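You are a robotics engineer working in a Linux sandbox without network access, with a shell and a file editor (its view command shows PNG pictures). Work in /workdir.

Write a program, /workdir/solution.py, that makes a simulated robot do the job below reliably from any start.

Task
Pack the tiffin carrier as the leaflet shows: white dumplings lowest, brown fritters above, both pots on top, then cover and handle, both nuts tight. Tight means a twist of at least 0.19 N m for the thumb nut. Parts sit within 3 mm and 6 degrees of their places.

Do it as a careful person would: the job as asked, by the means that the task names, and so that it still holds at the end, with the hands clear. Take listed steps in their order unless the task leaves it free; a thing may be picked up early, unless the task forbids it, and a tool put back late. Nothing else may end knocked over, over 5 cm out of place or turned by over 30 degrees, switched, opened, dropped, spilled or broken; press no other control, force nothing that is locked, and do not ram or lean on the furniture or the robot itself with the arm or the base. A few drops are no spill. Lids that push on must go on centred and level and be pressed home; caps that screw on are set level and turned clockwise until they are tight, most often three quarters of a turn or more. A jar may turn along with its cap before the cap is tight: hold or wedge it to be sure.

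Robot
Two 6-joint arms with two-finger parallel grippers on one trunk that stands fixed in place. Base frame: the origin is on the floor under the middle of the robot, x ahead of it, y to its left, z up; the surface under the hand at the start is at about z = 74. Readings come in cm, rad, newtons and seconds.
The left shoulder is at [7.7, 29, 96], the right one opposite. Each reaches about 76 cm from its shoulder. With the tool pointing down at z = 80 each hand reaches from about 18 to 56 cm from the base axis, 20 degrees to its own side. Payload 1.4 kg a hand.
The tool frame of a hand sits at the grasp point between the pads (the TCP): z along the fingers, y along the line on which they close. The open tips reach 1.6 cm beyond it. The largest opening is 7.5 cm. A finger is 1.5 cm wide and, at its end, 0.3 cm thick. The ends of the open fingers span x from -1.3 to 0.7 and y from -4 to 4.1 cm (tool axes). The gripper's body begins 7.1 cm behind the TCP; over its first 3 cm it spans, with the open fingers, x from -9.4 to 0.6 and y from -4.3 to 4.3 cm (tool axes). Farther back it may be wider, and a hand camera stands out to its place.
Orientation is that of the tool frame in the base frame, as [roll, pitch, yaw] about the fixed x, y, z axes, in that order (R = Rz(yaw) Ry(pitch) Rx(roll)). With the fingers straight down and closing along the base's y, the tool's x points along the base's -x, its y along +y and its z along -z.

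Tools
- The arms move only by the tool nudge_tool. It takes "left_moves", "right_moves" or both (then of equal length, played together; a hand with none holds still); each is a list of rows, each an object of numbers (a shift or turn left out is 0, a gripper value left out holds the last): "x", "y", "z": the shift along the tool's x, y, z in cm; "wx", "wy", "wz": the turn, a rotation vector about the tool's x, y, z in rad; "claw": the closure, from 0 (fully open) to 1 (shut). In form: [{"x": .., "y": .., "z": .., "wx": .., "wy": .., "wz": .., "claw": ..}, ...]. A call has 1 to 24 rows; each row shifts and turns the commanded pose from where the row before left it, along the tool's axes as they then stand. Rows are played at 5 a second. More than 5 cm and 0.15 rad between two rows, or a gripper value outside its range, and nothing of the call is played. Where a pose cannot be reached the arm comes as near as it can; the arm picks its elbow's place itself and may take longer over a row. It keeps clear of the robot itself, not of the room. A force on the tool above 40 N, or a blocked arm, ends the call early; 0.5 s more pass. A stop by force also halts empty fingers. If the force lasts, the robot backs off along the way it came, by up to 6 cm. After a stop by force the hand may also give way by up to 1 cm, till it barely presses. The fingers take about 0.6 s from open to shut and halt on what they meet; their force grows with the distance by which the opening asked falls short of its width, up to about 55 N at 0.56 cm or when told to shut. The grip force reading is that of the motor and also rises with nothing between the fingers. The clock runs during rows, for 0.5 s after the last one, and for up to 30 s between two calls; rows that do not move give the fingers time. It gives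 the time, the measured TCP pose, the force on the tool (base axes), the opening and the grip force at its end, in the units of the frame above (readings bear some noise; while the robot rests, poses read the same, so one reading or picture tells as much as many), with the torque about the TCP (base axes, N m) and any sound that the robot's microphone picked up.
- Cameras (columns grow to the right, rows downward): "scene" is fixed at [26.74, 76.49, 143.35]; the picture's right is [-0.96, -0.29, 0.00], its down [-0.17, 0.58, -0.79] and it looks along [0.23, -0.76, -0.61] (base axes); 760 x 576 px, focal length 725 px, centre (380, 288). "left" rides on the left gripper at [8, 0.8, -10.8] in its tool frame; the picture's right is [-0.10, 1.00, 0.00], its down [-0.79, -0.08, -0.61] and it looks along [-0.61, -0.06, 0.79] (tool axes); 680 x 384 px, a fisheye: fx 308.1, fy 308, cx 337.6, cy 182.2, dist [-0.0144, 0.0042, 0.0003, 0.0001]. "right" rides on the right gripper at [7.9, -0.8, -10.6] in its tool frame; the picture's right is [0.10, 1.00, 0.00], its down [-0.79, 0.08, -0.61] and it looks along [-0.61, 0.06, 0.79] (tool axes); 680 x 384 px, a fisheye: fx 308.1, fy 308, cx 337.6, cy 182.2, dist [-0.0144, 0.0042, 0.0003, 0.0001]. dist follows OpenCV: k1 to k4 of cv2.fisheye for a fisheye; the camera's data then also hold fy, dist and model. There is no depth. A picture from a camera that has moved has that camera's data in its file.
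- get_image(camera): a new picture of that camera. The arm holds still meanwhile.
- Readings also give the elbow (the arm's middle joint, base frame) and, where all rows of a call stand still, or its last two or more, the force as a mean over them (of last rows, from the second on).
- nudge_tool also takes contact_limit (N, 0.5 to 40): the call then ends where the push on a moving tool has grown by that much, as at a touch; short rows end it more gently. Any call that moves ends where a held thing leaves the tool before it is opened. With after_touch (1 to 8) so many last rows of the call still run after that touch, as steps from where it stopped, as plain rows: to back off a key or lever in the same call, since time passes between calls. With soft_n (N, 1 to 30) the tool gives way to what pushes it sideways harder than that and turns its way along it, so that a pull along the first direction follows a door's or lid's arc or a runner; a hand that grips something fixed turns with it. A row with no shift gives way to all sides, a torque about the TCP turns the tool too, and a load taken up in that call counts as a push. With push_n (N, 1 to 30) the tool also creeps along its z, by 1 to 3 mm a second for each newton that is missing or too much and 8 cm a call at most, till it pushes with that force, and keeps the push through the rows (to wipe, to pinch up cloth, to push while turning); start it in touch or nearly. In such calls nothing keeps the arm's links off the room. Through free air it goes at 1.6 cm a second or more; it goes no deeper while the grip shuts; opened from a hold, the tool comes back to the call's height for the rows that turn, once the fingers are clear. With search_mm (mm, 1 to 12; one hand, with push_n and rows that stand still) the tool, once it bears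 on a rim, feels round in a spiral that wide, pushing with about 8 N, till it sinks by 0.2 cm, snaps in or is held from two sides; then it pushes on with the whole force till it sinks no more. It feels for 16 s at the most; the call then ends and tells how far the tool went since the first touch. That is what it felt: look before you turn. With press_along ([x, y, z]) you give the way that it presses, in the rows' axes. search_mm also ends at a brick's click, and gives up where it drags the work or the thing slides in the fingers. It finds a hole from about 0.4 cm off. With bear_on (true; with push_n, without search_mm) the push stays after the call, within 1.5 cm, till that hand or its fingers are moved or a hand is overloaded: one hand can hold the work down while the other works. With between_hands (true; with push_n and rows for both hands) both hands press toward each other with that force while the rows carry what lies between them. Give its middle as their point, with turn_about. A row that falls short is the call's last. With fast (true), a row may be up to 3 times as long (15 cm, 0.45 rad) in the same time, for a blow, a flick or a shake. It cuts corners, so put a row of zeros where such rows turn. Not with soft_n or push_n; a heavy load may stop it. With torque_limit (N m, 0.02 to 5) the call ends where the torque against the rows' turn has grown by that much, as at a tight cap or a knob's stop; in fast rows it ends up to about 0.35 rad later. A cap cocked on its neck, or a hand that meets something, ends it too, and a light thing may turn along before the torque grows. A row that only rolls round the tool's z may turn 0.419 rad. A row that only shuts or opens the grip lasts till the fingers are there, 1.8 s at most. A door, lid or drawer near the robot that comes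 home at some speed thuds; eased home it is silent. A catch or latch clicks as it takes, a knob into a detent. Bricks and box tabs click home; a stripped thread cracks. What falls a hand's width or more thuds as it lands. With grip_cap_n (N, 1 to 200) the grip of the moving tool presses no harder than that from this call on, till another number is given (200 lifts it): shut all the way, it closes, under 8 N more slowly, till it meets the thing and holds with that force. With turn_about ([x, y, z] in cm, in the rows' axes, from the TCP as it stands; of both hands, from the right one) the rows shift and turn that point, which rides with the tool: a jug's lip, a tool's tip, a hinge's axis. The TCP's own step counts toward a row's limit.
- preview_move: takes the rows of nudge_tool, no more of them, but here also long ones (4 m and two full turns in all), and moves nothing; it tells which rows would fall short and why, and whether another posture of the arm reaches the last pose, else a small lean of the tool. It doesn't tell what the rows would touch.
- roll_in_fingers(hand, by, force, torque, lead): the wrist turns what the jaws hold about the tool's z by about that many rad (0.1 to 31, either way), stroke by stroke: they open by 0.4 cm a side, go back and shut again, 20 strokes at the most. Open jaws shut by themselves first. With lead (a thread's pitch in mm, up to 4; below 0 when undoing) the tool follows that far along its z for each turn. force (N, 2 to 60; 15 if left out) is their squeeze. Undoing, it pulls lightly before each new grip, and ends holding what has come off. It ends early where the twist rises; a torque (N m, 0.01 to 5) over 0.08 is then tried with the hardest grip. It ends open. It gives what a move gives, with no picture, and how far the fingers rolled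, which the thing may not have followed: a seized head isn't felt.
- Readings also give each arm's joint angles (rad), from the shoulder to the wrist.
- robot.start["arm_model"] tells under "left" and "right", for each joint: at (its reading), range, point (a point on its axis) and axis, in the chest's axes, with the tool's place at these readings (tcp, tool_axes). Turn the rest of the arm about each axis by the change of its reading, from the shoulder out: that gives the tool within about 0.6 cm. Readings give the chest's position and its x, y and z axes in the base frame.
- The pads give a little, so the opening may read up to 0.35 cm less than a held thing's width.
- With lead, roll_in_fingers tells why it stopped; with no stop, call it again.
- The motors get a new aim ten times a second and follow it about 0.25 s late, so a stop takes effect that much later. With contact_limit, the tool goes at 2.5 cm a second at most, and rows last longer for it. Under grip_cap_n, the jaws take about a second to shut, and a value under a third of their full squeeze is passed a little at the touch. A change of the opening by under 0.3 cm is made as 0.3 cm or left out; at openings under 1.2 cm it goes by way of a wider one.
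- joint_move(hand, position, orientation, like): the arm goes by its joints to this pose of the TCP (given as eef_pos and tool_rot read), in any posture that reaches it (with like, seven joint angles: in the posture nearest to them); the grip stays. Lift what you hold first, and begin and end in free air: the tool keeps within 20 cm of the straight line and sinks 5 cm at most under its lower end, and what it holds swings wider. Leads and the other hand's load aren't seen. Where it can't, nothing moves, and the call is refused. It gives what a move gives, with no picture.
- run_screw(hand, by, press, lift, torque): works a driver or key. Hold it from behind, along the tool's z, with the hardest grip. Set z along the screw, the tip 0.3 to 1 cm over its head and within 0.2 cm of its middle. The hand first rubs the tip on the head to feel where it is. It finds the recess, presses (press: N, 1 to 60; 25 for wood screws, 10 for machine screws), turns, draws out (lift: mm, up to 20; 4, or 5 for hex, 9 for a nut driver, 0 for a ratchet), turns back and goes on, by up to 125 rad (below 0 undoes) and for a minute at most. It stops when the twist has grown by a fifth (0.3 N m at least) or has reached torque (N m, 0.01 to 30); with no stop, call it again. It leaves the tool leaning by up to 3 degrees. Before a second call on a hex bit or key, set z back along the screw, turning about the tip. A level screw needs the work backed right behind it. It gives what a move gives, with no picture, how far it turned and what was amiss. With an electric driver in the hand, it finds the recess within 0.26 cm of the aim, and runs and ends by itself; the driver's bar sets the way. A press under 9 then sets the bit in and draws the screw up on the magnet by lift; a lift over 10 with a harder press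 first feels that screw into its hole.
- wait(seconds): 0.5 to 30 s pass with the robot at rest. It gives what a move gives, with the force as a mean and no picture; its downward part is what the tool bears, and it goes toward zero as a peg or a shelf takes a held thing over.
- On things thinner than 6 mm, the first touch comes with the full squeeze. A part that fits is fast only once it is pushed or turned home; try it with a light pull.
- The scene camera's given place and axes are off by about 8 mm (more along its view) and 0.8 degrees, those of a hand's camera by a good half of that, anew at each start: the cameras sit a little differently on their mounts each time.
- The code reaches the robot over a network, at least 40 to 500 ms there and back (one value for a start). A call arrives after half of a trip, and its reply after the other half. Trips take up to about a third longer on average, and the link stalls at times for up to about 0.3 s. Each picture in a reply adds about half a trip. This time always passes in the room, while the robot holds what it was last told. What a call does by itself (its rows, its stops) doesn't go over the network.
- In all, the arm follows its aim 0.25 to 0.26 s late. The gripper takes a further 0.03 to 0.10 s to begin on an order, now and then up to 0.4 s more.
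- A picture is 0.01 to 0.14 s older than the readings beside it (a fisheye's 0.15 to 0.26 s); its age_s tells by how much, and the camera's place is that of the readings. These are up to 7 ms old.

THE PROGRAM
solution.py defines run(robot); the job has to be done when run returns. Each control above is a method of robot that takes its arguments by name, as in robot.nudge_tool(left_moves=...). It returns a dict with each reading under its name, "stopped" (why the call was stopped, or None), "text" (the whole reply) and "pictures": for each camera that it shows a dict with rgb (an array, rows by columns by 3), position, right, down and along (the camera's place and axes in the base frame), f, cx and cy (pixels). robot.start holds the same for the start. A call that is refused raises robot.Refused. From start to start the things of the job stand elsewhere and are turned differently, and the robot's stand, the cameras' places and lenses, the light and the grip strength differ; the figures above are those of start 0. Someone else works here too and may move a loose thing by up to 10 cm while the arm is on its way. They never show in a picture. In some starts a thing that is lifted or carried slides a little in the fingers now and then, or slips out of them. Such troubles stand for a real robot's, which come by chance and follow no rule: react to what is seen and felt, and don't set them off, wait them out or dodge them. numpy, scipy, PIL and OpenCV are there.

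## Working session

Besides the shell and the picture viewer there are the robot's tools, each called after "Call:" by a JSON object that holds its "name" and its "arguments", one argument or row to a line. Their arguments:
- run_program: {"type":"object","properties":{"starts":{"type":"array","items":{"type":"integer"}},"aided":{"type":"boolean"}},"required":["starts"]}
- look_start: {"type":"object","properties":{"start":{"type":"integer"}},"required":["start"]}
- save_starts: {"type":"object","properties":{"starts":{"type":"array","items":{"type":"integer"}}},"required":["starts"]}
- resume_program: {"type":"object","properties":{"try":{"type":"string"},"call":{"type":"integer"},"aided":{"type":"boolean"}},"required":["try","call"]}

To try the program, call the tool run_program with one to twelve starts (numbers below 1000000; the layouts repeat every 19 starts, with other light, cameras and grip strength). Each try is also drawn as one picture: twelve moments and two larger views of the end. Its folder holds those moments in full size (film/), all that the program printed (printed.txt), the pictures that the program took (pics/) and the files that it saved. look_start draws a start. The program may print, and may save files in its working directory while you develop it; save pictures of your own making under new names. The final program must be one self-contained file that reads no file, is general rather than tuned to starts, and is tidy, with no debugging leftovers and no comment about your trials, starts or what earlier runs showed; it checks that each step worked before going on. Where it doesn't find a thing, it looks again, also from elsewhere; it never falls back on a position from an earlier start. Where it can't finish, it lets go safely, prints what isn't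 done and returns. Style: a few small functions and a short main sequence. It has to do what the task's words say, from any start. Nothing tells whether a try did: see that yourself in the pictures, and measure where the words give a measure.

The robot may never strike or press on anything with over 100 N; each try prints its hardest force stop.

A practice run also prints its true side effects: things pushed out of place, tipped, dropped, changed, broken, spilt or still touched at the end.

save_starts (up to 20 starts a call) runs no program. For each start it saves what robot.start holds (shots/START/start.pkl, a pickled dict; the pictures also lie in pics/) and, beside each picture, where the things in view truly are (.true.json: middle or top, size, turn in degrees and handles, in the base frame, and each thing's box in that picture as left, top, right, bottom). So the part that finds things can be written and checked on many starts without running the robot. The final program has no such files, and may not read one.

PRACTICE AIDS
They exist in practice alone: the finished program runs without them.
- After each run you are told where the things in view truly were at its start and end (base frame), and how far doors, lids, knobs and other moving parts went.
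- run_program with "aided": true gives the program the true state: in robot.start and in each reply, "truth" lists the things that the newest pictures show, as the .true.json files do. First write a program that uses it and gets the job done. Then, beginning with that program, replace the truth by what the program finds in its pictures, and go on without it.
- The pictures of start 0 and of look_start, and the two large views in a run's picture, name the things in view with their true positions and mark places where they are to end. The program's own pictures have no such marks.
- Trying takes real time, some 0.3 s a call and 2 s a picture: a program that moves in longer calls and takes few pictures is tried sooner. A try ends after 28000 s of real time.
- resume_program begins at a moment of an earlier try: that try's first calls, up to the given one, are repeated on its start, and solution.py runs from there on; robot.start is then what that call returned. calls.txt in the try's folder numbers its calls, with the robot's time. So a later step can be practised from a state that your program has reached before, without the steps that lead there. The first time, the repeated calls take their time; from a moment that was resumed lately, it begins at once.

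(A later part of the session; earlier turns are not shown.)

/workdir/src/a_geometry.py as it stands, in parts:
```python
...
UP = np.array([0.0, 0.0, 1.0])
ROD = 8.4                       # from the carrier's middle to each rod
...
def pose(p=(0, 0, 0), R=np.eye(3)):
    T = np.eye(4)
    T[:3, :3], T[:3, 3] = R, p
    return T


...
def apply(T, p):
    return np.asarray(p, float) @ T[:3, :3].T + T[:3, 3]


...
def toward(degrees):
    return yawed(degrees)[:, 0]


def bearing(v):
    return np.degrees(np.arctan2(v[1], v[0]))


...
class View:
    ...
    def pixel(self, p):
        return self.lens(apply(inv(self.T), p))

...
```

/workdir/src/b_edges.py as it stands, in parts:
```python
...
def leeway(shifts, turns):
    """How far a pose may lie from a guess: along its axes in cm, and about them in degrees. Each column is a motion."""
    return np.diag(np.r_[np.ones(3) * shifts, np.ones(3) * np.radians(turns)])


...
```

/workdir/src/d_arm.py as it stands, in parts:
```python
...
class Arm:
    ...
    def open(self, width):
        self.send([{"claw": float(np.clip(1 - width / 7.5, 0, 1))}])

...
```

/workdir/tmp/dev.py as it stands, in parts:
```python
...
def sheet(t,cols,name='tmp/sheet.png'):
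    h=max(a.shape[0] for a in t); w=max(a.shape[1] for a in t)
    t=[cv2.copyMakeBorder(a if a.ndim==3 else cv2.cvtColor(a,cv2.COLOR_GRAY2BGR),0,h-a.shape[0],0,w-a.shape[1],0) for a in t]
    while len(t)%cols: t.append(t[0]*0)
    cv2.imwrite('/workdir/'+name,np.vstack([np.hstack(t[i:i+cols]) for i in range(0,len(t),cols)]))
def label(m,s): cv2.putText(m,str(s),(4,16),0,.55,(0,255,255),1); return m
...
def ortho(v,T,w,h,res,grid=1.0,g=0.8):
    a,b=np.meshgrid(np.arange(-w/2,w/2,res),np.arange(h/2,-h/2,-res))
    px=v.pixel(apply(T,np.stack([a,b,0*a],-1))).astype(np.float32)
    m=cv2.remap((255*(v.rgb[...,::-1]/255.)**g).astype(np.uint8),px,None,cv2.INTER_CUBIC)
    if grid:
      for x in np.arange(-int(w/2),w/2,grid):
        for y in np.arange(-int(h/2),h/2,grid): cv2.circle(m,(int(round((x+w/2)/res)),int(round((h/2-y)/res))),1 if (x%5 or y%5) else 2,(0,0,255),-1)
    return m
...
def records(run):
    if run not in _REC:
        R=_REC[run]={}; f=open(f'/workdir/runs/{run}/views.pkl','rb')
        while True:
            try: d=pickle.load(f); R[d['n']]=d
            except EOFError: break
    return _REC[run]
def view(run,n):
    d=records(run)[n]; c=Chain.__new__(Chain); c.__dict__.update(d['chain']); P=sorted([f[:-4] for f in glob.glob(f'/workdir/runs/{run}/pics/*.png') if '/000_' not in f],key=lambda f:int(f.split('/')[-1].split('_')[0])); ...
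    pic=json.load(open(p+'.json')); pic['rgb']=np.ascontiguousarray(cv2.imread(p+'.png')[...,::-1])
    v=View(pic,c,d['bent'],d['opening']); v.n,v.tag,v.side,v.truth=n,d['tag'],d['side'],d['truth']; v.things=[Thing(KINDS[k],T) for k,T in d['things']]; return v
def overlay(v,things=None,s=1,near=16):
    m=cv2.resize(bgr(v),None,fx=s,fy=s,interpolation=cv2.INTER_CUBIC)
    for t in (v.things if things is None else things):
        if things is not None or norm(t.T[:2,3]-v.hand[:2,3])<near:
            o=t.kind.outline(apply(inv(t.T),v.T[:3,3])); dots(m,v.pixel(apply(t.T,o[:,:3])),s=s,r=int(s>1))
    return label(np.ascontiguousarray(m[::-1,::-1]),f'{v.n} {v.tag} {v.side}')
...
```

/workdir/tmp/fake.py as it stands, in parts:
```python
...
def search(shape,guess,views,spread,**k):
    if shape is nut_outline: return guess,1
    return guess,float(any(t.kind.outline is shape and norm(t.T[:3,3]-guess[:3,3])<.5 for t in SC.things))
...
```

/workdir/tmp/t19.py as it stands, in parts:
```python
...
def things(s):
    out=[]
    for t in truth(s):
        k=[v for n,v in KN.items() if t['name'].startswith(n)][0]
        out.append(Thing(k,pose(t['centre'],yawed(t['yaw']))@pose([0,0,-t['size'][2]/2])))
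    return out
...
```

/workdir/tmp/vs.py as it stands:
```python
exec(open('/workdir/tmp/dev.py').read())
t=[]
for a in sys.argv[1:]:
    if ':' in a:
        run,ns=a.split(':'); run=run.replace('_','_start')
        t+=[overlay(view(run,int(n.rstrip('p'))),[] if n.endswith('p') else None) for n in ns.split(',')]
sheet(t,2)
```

```bash
cd /workdir; grep -v "seen " runs/045_start7/out.txt | cut -c1-210 | head -120
```

```text
snap 898 1424.8 study_rods r [ 45.1 -15.2  93.2] 2.94 two-er[51.8,-12.8,86.3]y88t0 carrer[51.8,-12.8,89.8]y88t0
snap 904 1434.1 study_rods r [ 45.2 -10.2  93.8] 2.94 two-er[51.8,-12.8,86.3]y88t0 carrer[51.8,-12.8,89.8]y88t0
   rods by [ 0.07  0.01 -0.   -0.    0.01  0.25] 0.98 [31, 34] -91.8
   seated? handle [ 0.14 -0.12 -0.08 -0.34 -1.45 -0.09] 0.25
  bring handle [ 48.53 -31.34  75.29] right 0.9 [64  3] [inf  1.] [0.1 0.5] meet inf
snap 911 1445.5 pick r [ 45.7 -30.9  86.1] 3.84 carrle[49.3,-31.6,78.0]y2t0
   refit handle [ 48.58 -31.37  75.21] by [ 0.05 -0.03 -0.08  0.56  0.22 -0.49] 0.77
snap 919 1454.7 check_hold r [ 46.5 -31.5  83.7] 1.48 carrle[49.3,-31.7,81.6]y2t2
   hold handle 1.48 [ 48.69 -31.36  78.66] 1.4 by [ 0.16  0.05 -0.18  0.83 -0.07  0.22] 0.79
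   lookout 6 240 -25 0 12 6
snap 925 1467.2 check_hold r [ 49.1 -20.7  97.5] 1.48 carrle[51.0,-18.8,95.3]y63t0
   hold handle 1.48 [ 50.19 -18.71  92.4 ] 0.4 by [ 0.02  0.01  0.01  0.37 -0.39  0.28] 0.86
   rods by [ 0.08  0.07  0.   -0.    0.    0.04] 0.1 [12] -91.7
   rods by [ 0.47  0.47  0.   -0.    0.    0.18] 0.2 [12] -91.6
   from stack/thread call 925
Trouble with the handle: the carrier is not where it was expected.
snap 935 1483.2 check_hold r [ 41.8 -47.7  83.5] 1.48 carrle[44.6,-48.1,81.5]y1t0
   hold handle 1.48 [ 43.96 -47.81  78.38] 1.6 by [-0.05 -0.01 -0.08  0.07  1.36 -0.21] 0.78
snap 995 1578.4 study_rods r [ 44.9 -15.5  93.6] 7.5 two-er[51.8,-12.8,86.3]y88t0 carrer[51.8,-12.8,89.8]y88t0
snap 1003 1592.8 study_rods r [ 44.8 -10.4  93.7] 7.5 two-er[51.8,-12.8,86.3]y88t0 carrer[51.8,-12.8,89.8]y88t0
   rods by [-0.04  0.35  0.    0.   -0.   -2.3 ] 0.86 [27, 51] -93.9
   seated? handle [ 0.04  0.05  0.88 -0.33 -1.37  0.09] 0.25
  bring handle [ 43.96 -48.09  74.53] right 0.7 [60  3] [inf  1.] [0.1 0.5] meet inf
snap 1010 1605.0 pick r [ 41.4 -47.3  85.5] 3.8 carrle[44.4,-48.2,78.0]y1t0
   refit handle [ 44.02 -47.96  74.64] by [ 0.07  0.13  0.11 -0.38  0.17 -0.45] 0.73
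snap 1019 1615.7 check_hold r [ 41.7 -48.   83.3] 1.48 carrle[44.3,-48.2,81.6]y1t0
   hold handle 1.48 [ 43.76 -47.92  78.55] 0.1 by [-0.12  0.11  0.18  0.28  0.31  0.12] 0.81
   lookout 18 150 -25 0 23 22
snap 1025 1628.6 check_hold r [ 32.6 -11.6  97.6] 1.48 carrle[34.2,-9.8,95.9]y61t0
   hold handle 1.48 [33.54 -9.85 92.89] 0.7 by [-0.05  0.01 -0.    0.25  1.05 -0.03] 0.84
   rods by [ 0.19 -0.19  0.    0.   -0.    0.11] 0.9 [51] -93.8
snap 1032 1638.4 check_hold r [ 51.  -14.8  96.8] 1.48 two-er[51.8,-12.8,86.3]y88t0 chutot[51.7,-16.2,86.2]y98t0 carrer[51.8,-12.8,89.8]y88t0 carrle[51.9,-12.8,95.0]y87t1
   hold handle 1.48 [ 51.1  -12.71  92.18] 0.7 by [-0.03 -0.01  0.13 -0.67 -0.3   0.22] 0.78
   rods by [0. 0. 0. 0. 0. 0.] 0.0 [0] -93.8
   holes [[-8.32, -0.06, 0.17], [8.48, -0.07, 0.25]] lag [ 0.  -0.3  0.3 -0.2 -0.4  0.1]
   holes [[-8.51, 0.03, -0.1], [8.29, 0.06, -0.18]] lag [ 0.1 -0.2  0.9 -0.3 -0.2  0.2]
   holes [[-8.51, 0.03, -0.1], [8.29, 0.06, -0.18]] lag [ 0.1 -0.2  0.9 -0.3 -0.2  0.2]
   holes [[-8.53, -0.07, -0.33], [8.27, 0.09, -0.43]] lag [-0.   0.2  0.4  0.7 -0.1  0.6]
   holes [[-8.53, -0.07, -0.33], [8.27, 0.09, -0.43]] lag [-0.   0.2  0.4  0.7 -0.1  0.6]
   holes [[-8.5, -0.08, -0.91], [8.3, 0.07, -0.97]] lag [ 0.   0.   0.   1.1 -0.1  0.6]
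   holes [[-8.51, -0.05, -1.5], [8.29, 0.13, -1.56]] lag [0.1 0.4 0.5 0.5 0.3 0.6]
snap 1052 1673.5 study_rods r [ 45.  -15.1  93.8] 2.3 two-er[51.8,-12.8,86.3]y88t0 carrer[51.8,-12.8,89.8]y88t0 carrle[52.0,-12.8,92.2]y88t0
snap 1058 1682.4 study_rods r [ 45.2 -10.2  93.8] 2.3 two-er[51.8,-12.8,86.3]y88t0 carrer[51.8,-12.8,89.8]y88t0 carrle[52.0,-12.8,92.2]y88t0
   rods by [-0.13  0.09  0.    0.   -0.    0.93] 0.82 [28, 34] -92.8
   seated? handle [ 0.08  0.06 -0.12  0.19 -0.16  0.26] 0.67
==== step 9 done, call 1059 t 1684.5 cpu 13 wall 235
snap 1064 1692.7 gaze l [31.1 10.8 83.8] 7.47
snap 1070 1702.3 gaze l [31.4  8.9 83.8] 7.47
   examine nut [32.46  9.96 75.1 ] 1 -24 0.85
  bring nut [32.46  9.96 75.1 ] right 1.2 [13 56] [0.1 1.7] [0.3 0.7] meet inf
snap 1079 1719.6 pick r [31.6  7.9 82.4] 4.39
   refit nut [32.64 10.02 75.07] by [ 0.18  0.06 -0.03 -0.16 -0.46  0.  ] 0.92
snap 1088 1730.2 check_hold r [32.2  9.3 80.5] 2.56
   hold nut 2.56 [32.48  9.84 78.57] 0.6 by [-0.    0.02  0.01 -0.13 -0.27  0.  ] 0.84
snap 1096 1744.8 check_hold r [ 50.2 -21.2  94.1] 2.56 chutot[51.7,-16.2,86.2]y98t0 carrer[51.8,-12.8,89.8]y88t0 carrle[52.0,-12.8,92.2]y88t0
   hold nut 2.56 [ 50.76 -21.11  92.16] 0.8 by [-0.   -0.02 -0.01 -0.71  0.13  0.  ] 0.8
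   rods by [-0.02 -0.1   0.    0.   -0.    0.09] 0.45 [16] -92.7
   rods by [-0.58 -0.05  0.    0.   -0.   -0.25] 0.6 [16] -93.1
   nut at [ 0.02 -0.02  0.2 ] lag [ 0.1  0.2 -0.1 -0.3  0.1  0.3]
   nut at [-0.01 -0.13 -0.22] lag [ 0.1  0.7  0.3  0.  -0.   0.1]
   nut at [ 0.06 -0.05 -0.26] lag [-0.2  0.7  0.5  0.5 -0.4 -0.1]
   nut at [-0.08 -0.01 -0.24] lag [ 0.1  0.6  0.5  0.6 -0.  -0.1]
snap 1110 1769.5 check_hold r [ 50.2 -20.7  93.8] 2.56 two-er[51.8,-12.8,86.3]y88t0 chutot[51.7,-16.2,86.2]y98t0 carrer[51.8,-12.8,89.8]y88t0 carrle[52.0,-12.8,92.2]y88t0
   hold nut 2.56 [ 50.88 -20.5   91.88] 0.1 by [ 0.    0.01 -0.   -0.01  0.02  0.  ] 0.78
   rods by [ 0.05  0.02 -0.   -0.    0.   -0.  ] 0.5 [16] -93.1
   rods by [ 0.65 -0.13 -0.    0.    0.    0.4 ] 0.7 [16] -92.7
   nut at [-0.01 -0.03  0.33] lag [ 0.1 -0.1 -0.3 -0.3 -0.  -0.1]
   nut at [ 0.05 -0.17 -0.21] lag [ 0.1  0.5  0.2 -0.1  0.  -0.2]
   nut at [ 0.05 -0.09 -0.27] lag [-0.   0.8  0.2  0.7 -0.2 -0.3]
   nut at [ 0.04  0.02 -0.25] lag [-0.   0.7  0.2  1.1 -0.4 -0.3]
snap 1123 1793.4 check_hold r [ 50.  -21.2  94. ] 2.56 chutot[51.7,-16.2,86.2]y98t0 carrer[51.8,-12.8,89.8]y88t0 carrle[52.0,-12.8,92.2]y88t0
   hold nut 2.56 [ 50.64 -21.06  92.02] 0.3 by [-0.01 -0.01  0.    0.04  0.12  0.  ] 0.82
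   rods by [-0.02  0.01  0.   -0.    0.   -0.01] 0.65 [16] -92.7
   nut at [0.03 0.04 0.38] lag [-0.   0.3 -0.2  0.1  0.3 -0.1]
   nut at [ 0.15 -0.12 -0.25] lag [ 0.   0.7  0.4  0.1  0.  -0. ]
   nut at [ 0.03 -0.07 -0.24] lag [ 0.   0.7  0.5  0.4 -0.  -0.2]
   nut at [ 0.11  0.02 -0.22] lag [ 0.   0.7  0.3  0.9 -0.4 -0.2]
snap 1132 1812.7 check_hold r [ 50.1 -21.3  94.1] 2.56 chutot[51.7,-16.2,86.2]y98t0 carrer[51.8,-12.8,89.8]y88t0 carrle[52.0,-12.8,92.2]y88t0
   hold nut 2.56 [ 50.72 -21.14  92.14] 0.4 by [-0.01 -0.02  0.   -0.    0.06  0.  ] 0.8
   rods by [ 0.02 -0.03  0.    0.    0.    0.04] 0.6 [16] -92.6
   rods by [-0.56  0.07  0.   -0.   -0.   -0.41] 0.65 [16] -93.1
   nut at [-0.1  -0.04  0.12] lag [-0.2  0.1 -0.2 -0.2 -0.7 -0. ]
   nut at [-0.18 -0.09 -0.22] lag [-0.2  0.6  0.2  0.5 -0.1 -0. ]
   nut at [-0.07 -0.01 -0.25] lag [-0.2  0.6  0.4  0.7  0.  -0.2]
   nut at [-0.08  0.03 -0.27] lag [-0.2  0.7  0.1  1.3 -0.3 -0.3]
   from fasten/place_nut/start_nut call 1142
Trouble with the nuts: the nut does not go onto its rod.
snap 1155 1855.6 check_hold r [44.6 13.2 80.6] 2.56
   hold nut 2.56 [44.98 13.75 78.69] 0.8 by [-0.    0.03  0.02  1.09  0.02 -0.  ] 0.8
snap 1217 1949.8 gaze l [35.7  8.3 83.4] 7.47
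snap 1222 1957.2 gaze l [36.7  9.5 83.7] 7.47
   examine nut [37.37  8.11 75.02] 1 50 0.9
  bring nut [37.37  8.11 75.02] right 1.2 [10 56] [0.2 1.7] [0.2 0.7] meet inf
snap 1231 1977.6 pick r [36.1  6.6 82.6] 4.35
   refit nut [37.35  8.23 75.09] by [-0.03  0.12  0.07  0.33 -0.44  0.  ] 0.97
snap 1240 1988.1 check_hold r [36.8  7.6 80.2] 2.55
   hold nut 2.55 [37.16  8.03 78.33] 8.7 by [-0.01  0.02 -0.17 -6.18  4.86 -0.01] 0.84
snap 1249 2004.6 check_hold r [ 50.2 -21.1  93.8] 2.55 chutot[51.7,-16.2,86.2]y98t0 carrer[51.8,-12.8,89.8]y88t0 carrle[52.0,-12.8,92.2]y88t0
   hold nut 2.55 [ 51.16 -21.01  92.08] 0.4 by [ 0.04  0.06 -0.   -0.4   0.25  0.  ] 0.8
   rods by [-0.09 -0.02 -0.    0.   -0.   -0.01] 0.7 [18] -91.6
   nut at [ 0.05 -0.01  0.24] lag [ 0.2  0.2 -0.1 -0.2  0.1 -0.2]
   nut at [ 0.05 -0.16 -0.51] lag [-0.   0.4  0.2  0.4 -0.2 -0.1]
   nut at [ 0.05 -0.16 -0.51] lag [-0.   0.4  0.2  0.4 -0.2 -0.1]
   nut at [ 0.05 -0.16 -0.51] lag [-0.   0.4  0.2  0.4 -0.2 -0.1]
snap 1256 2013.4 check_hold r [ 49.9 -21.1  92.3] 2.55 two-er[51.8,-12.8,86.3]y88t0 chutot[51.7,-16.2,86.2]y98t0 carrer[51.8,-12.8,89.8]y88t0 carrle[52.0,-12.8,92.2]y88t0
   hold nut 2.55 [ 50.85 -21.03  90.57] 0.7 by [ 0.02  0.04 -0.   -0.11  0.04  0.  ] 0.86
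   nut at [ 0.04 -0.12 -0.52] lag [-0.   0.4  0.2  0.4 -0.2 -0.1]
snap 1263 2024.5 gaze l [43.2 14.4 83.9] 7.47
snap 1268 2032.1 gaze l [43.9 12.7 83.9] 7.47
   examine nut [44.82 13.85 75.02] 1 -45 0.87
  bring nut [44.82 13.85 75.02] left 1.2 [63 56] [0.2 0.7] [0.5 0.7] meet inf
snap 1274 2043.5 pick l [43.4 15.2 82.4] 4.46
   refit nut [44.85 13.82 75.05] by [ 0.03 -0.03  0.03 -0.73 -0.69  0.  ] 0.86
snap 1285 2056.0 check_hold l [44.2 14.3 80.4] 2.58
   hold nut 2.58 [44.43 14.07 78.55] 7.1 by [-0.16  0.15 -0.06  5.2   4.27 -0.02] 0.78
snap 1293 2068.4 check_hold l [51.1 -4.  94.2] 2.58 chutot[51.9,-9.5,86.2]y-161t0 carrer[51.8,-12.8,89.8]y88t0 carrle[52.0,-12.8,92.2]y88t0
   hold nut 2.58 [51.56 -4.23 92.31] 1.4 by [ 0.    0.   -0.02  1.    0.9  -0.01] 0.8
   rods by [ 0.05 -0.03 -0.    0.    0.    0.  ] 0.45 [12] -91.6
   rods by [ 0.06 -0.02 -0.   -0.   -0.   -0.06] 0.5 [12] -91.7
   from fasten/place_nut/start_nut call 1293
```

```bash
cd /workdir; grep "^Trouble" runs/045_start7/out.txt | cut -c1-140; cat > tmp/t65.py <<'E'
exec(open('/workdir/tmp/dev.py').read())
def crop(v,things,p,w=112,h=96,s=4,draw=True):
    u=v.pixel(p).astype(int); m=overlay(v,things if draw else [],s)[::-1,::-1]
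    x0,y0=np.clip(u[0]-w//2,0,680-w),np.clip(u[1]-h//2,0,384-h)
    return label(np.ascontiguousarray(m[y0*s:(y0+h)*s,x0*s:(x0+w)*s][::-1,::-1]),v.n)
if __name__=='__main__':
  t=[]
  for n,x in ((925,-1),(925,1),(1058,1),(1096,1),(1123,1),(1293,-1)):
    v=view('045_start7',n); c=v.things[0]
    t.append(crop(v,[c],apply(c.T,[x*ROD,0,17])))
  sheet(t,3)
E
python3 tmp/t65.py
```

```text
Trouble with the handle: the carrier is not where it was expected.
Trouble with the nuts: the nut does not go onto its rod.
Trouble with the nuts: the carrier is not where it was expected.
Trouble with the nuts: the carrier is not where it was expected.
Trouble with the nuts: the carrier is not where it was expected.
Trouble with the nuts: the carrier is not where it was expected.
Trouble with the nuts: the carrier is not where it was expected.
Trouble with the nuts: the nut is not where it was.
Trouble with the nuts: the nut is not on its rod.
```

View /workdir/tmp/sheet.png

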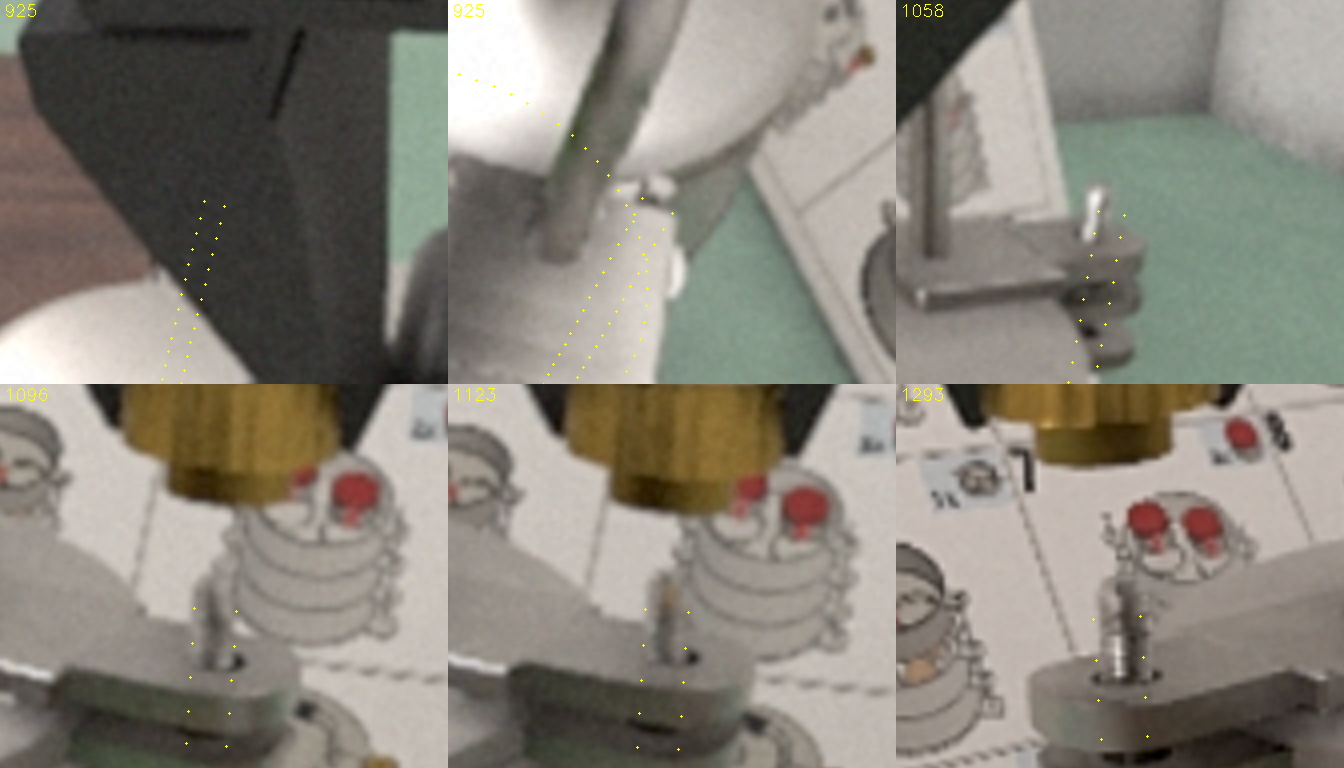

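```bash
cd /workdir; cat > tmp/t66.py <<'E'
exec(open('/workdir/tmp/dev.py').read())
t=[]
for run in ('044_start7','044_start4','044_start1','044_start13'):
    n=[k for k,d in records(run).items() if d['tag']=='study_rods'][0]; v=view(run,n); c=v.things[0]
    T,sh=search(rods_outline,c.T,[v],leeway((.3,.3,.01),(.05,.05,1)))
    for x in (ROD,-ROD):
        p=apply(T,[x,0,15.5]); h=toward(bearing(p-v.T[:3,3]))
        t.append(ortho(v,pose(p,np.c_[np.cross(h,UP),UP,-h]),2.02,5,1/80,.5))
for n,x in ((1096,1),(1293,-1)):
    v=view('045_start7',n); T=v.things[0].T; p=apply(T,[x*ROD,0,15.5]); h=toward(bearing(p-v.T[:3,3]))
    t.append(ortho(v,pose(p,np.c_[np.cross(h,UP),UP,-h]),2.02,5,1/80,.5))
sheet(t,10)
E
python3 tmp/t66.py
```

```text
(no output)
```

View /workdir/tmp/sheet.png

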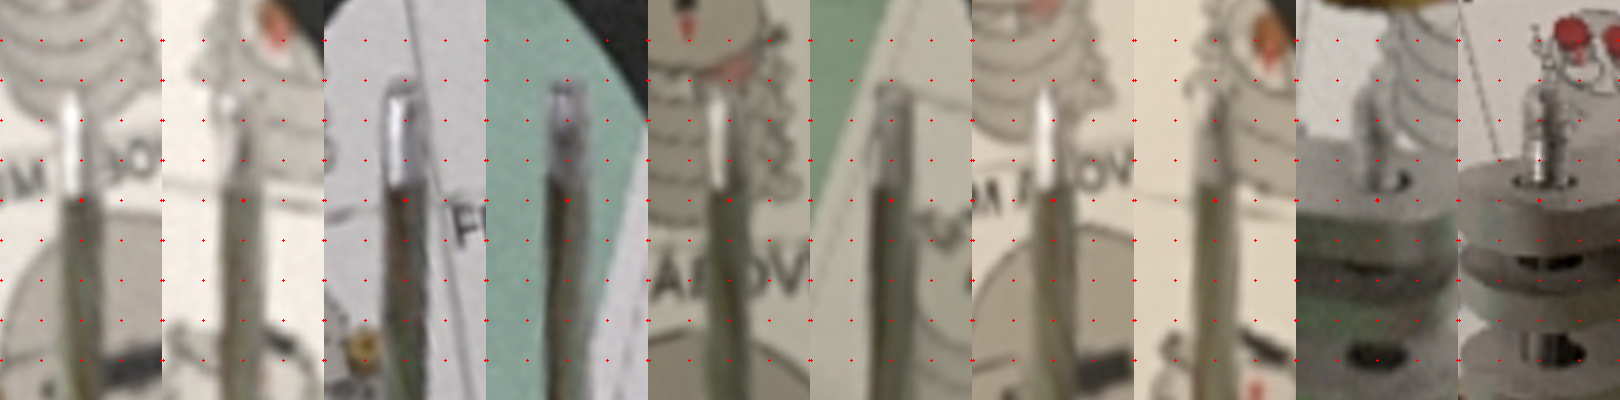

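```bash
cd /workdir; python3 tmp/vs.py 045_7:1096p,1293p,995p,1003p && echo ok
```

```text
ok
```

View /workdir/tmp/sheet.png

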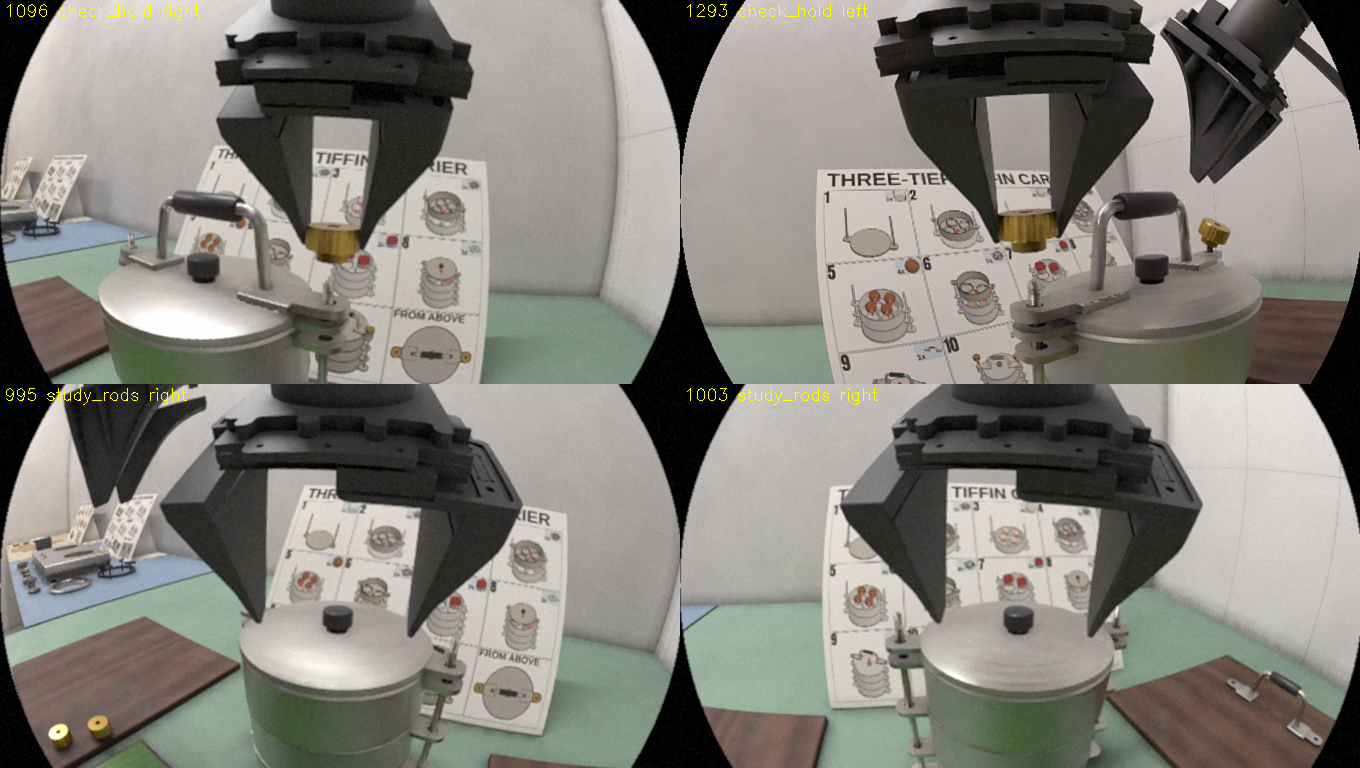

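```bash
cd /workdir; grep -h "seated?" runs/044_*/out.txt runs/045_*/out.txt | tr -d '[]' | awk '$NF>0.6{print $2,$(NF-4),$NF}' | sort | awk '{a[$1]=a[$1]" "$2"("$3")"} END{for(k in a) print k,a[k]}'; grep -n "TIPS\|LUG" src/*.py | grep -v "#D" | cut -c1-150; grep -n "nut" runs/041*/out.txt | head -12 | cut -c1-200
```

```text
four-well  -0.01(0.88) -0.01(0.94) -0.02(0.94) -0.03(0.73) -0.04(0.83) -0.05(0.87) -0.05(0.88) -0.06(0.88) -0.06(0.89) -0.07(0.84) -0.08(0.87) -0.1(0.92) -0.13(0.76) -0.27(0.63) 0.01(0.85) 0.01(0.87) 0.04(0.86)
handle  -0.12(0.67)
cover  -0.15(0.84) -0.22(0.87)
two-well  -0.02(0.84) -0.07(0.8) -0.13(0.82)
src/e_plan.py:8:TIPS, LUG = 17.1, 15.83                 # heights over the carrier's foot: the rods' tips, the handle's lugs
src/g_act.py:299:    return TIPS - z - part.kind.under if part.kind.lugged and np.hypot(x, y) < 3 else 0
src/h_pack.py:11:    top = TIPS - part.kind.under
src/h_pack.py:34:            travel(scene, arm, lookout(scene, part, hand(TIPS + 1.5)))
src/h_pack.py:37:            travel(scene, arm, hand(TIPS + 1.5))
src/h_pack.py:48:        arm.line(hand(top + 2), hand(TIPS + 1.5))
src/h_pack.py:84:    rises = np.arange(0, TIPS - kind.under + 0.7 - seat, 0.8)
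src/h_pack.py:105:        way = TIPS - kind.under + 1 - seat
src/i_nuts.py:12:    high = points[points[:, 2] > scene.carrier.T[2, 3] + LUG + 0.3]
src/i_nuts.py:30:        return pose(apply(carrier.T, [x, 0, TIPS + height]), yawed(heading - bearing(grip[:3, 2]))) @ grip
src/i_nuts.py:34:        return nut.T[2, 3] - carrier.T[2, 3] - TIPS
src/i_nuts.py:36:    tip = carrier.T @ pose([x, 0, TIPS])
src/i_nuts.py:55:                return nut.put(carrier.T @ pose([x, 0, TIPS - 0.6]), carrier)
src/i_nuts.py:62:        cost = hand_costs(scene, arm, part, scene.carrier.T @ pose([x, 0, TIPS - 0.6]), NUT.grips, JAWS, (0, 2))
src/i_nuts.py:96:    axis = np.r_[nut.T[:2, 3], carrier.T[2, 3] + LUG]
src/i_nuts.py:138:        gap = nut.local[2, 3] - LUG
src/i_nuts.py:140:        nut.put(scene.carrier.T @ pose([nut.local[0, 3], 0, LUG + (not tight) * 0.2]), scene.carrier)
2:snap 0 call 9 turn_nut left [64.02 -2.54 94.85] w 3.68 [('tiffin ca', [64.7, -10.8, 82.5], -89.0, 0), ('carrying ', [64.8, -10.8, 92.2], 91.0, 0), ('thumb nut', [64.8, -19.2, 90.9], -150.0, 0)]
3:   refit nut [64.93 -2.5  90.44] by [0.05 0.2  0.02 0.34 0.06 0.  ] 0.76
7:snap 1 call 31 turn_nut left [64.   -2.4  91.57] w 3.65 [('tiffin ca', [64.7, -10.7, 82.5], -88.0, 0), ('carrying ', [64.8, -10.7, 92.2], 92.0, 0), ('thumb nut', [64.9, -19.1, 90.9], -149.0, 0)]
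8:   refit nut [64.6  -2.27 90.35] by [ 0.01  0.02 -0.08  0.05 -0.12  0.  ] 0.44
14:snap 2 call 54 turn_nut left [63.74 -2.3  91.66] w 3.71 [('tiffin ca', [64.7, -10.5, 82.5], -88.0, 0), ('carrying ', [64.8, -10.6, 92.2], 92.0, 0), ('thumb nut', [65.0, -18.9, 90.9], -148.0, 0)]
15:   refit nut [64.46 -2.08 90.26] by [ 0.04  0.07 -0.09 -0.1  -0.19 -0.  ] 0.47
21:snap 3 call 77 turn_nut left [63.58 -2.12 91.73] w 3.68 [('tiffin ca', [64.6, -10.4, 82.5], -86.0, 0), ('carrying ', [64.7, -10.4, 92.2], 94.0, 0), ('thumb nut', [65.2, -18.7, 90.9], -147.0, 0)]
22:   refit nut [64.22 -1.92 90.2 ] by [ 0.03  0.02 -0.06 -0.06 -0.22 -0.  ] 0.47
28:snap 4 call 99 turn_nut left [63.34 -1.92 91.54] w 3.65 [('tiffin ca', [64.6, -10.3, 82.5], -85.0, 0), ('carrying ', [64.7, -10.3, 92.2], 95.0, 0), ('thumb nut', [65.3, -18.6, 90.9], -146.0, 0)]
29:   refit nut [64.05 -1.82 90.13] by [ 0.05 -0.01 -0.07  0.02 -0.17  0.  ] 0.42
35:snap 5 call 120 turn_nut left [63.31 -1.86 91.79] w 3.68 [('tiffin ca', [64.6, -10.2, 82.5], -85.0, 0), ('carrying ', [64.7, -10.2, 92.2], 95.0, 0), ('thumb nut', [65.3, -18.5, 90.9], -145.0, 0)]
36:   refit nut [64.02 -1.77 90.04] by [ 0.05  0.03 -0.09 -0.06 -0.23 -0.  ] 0.45
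```

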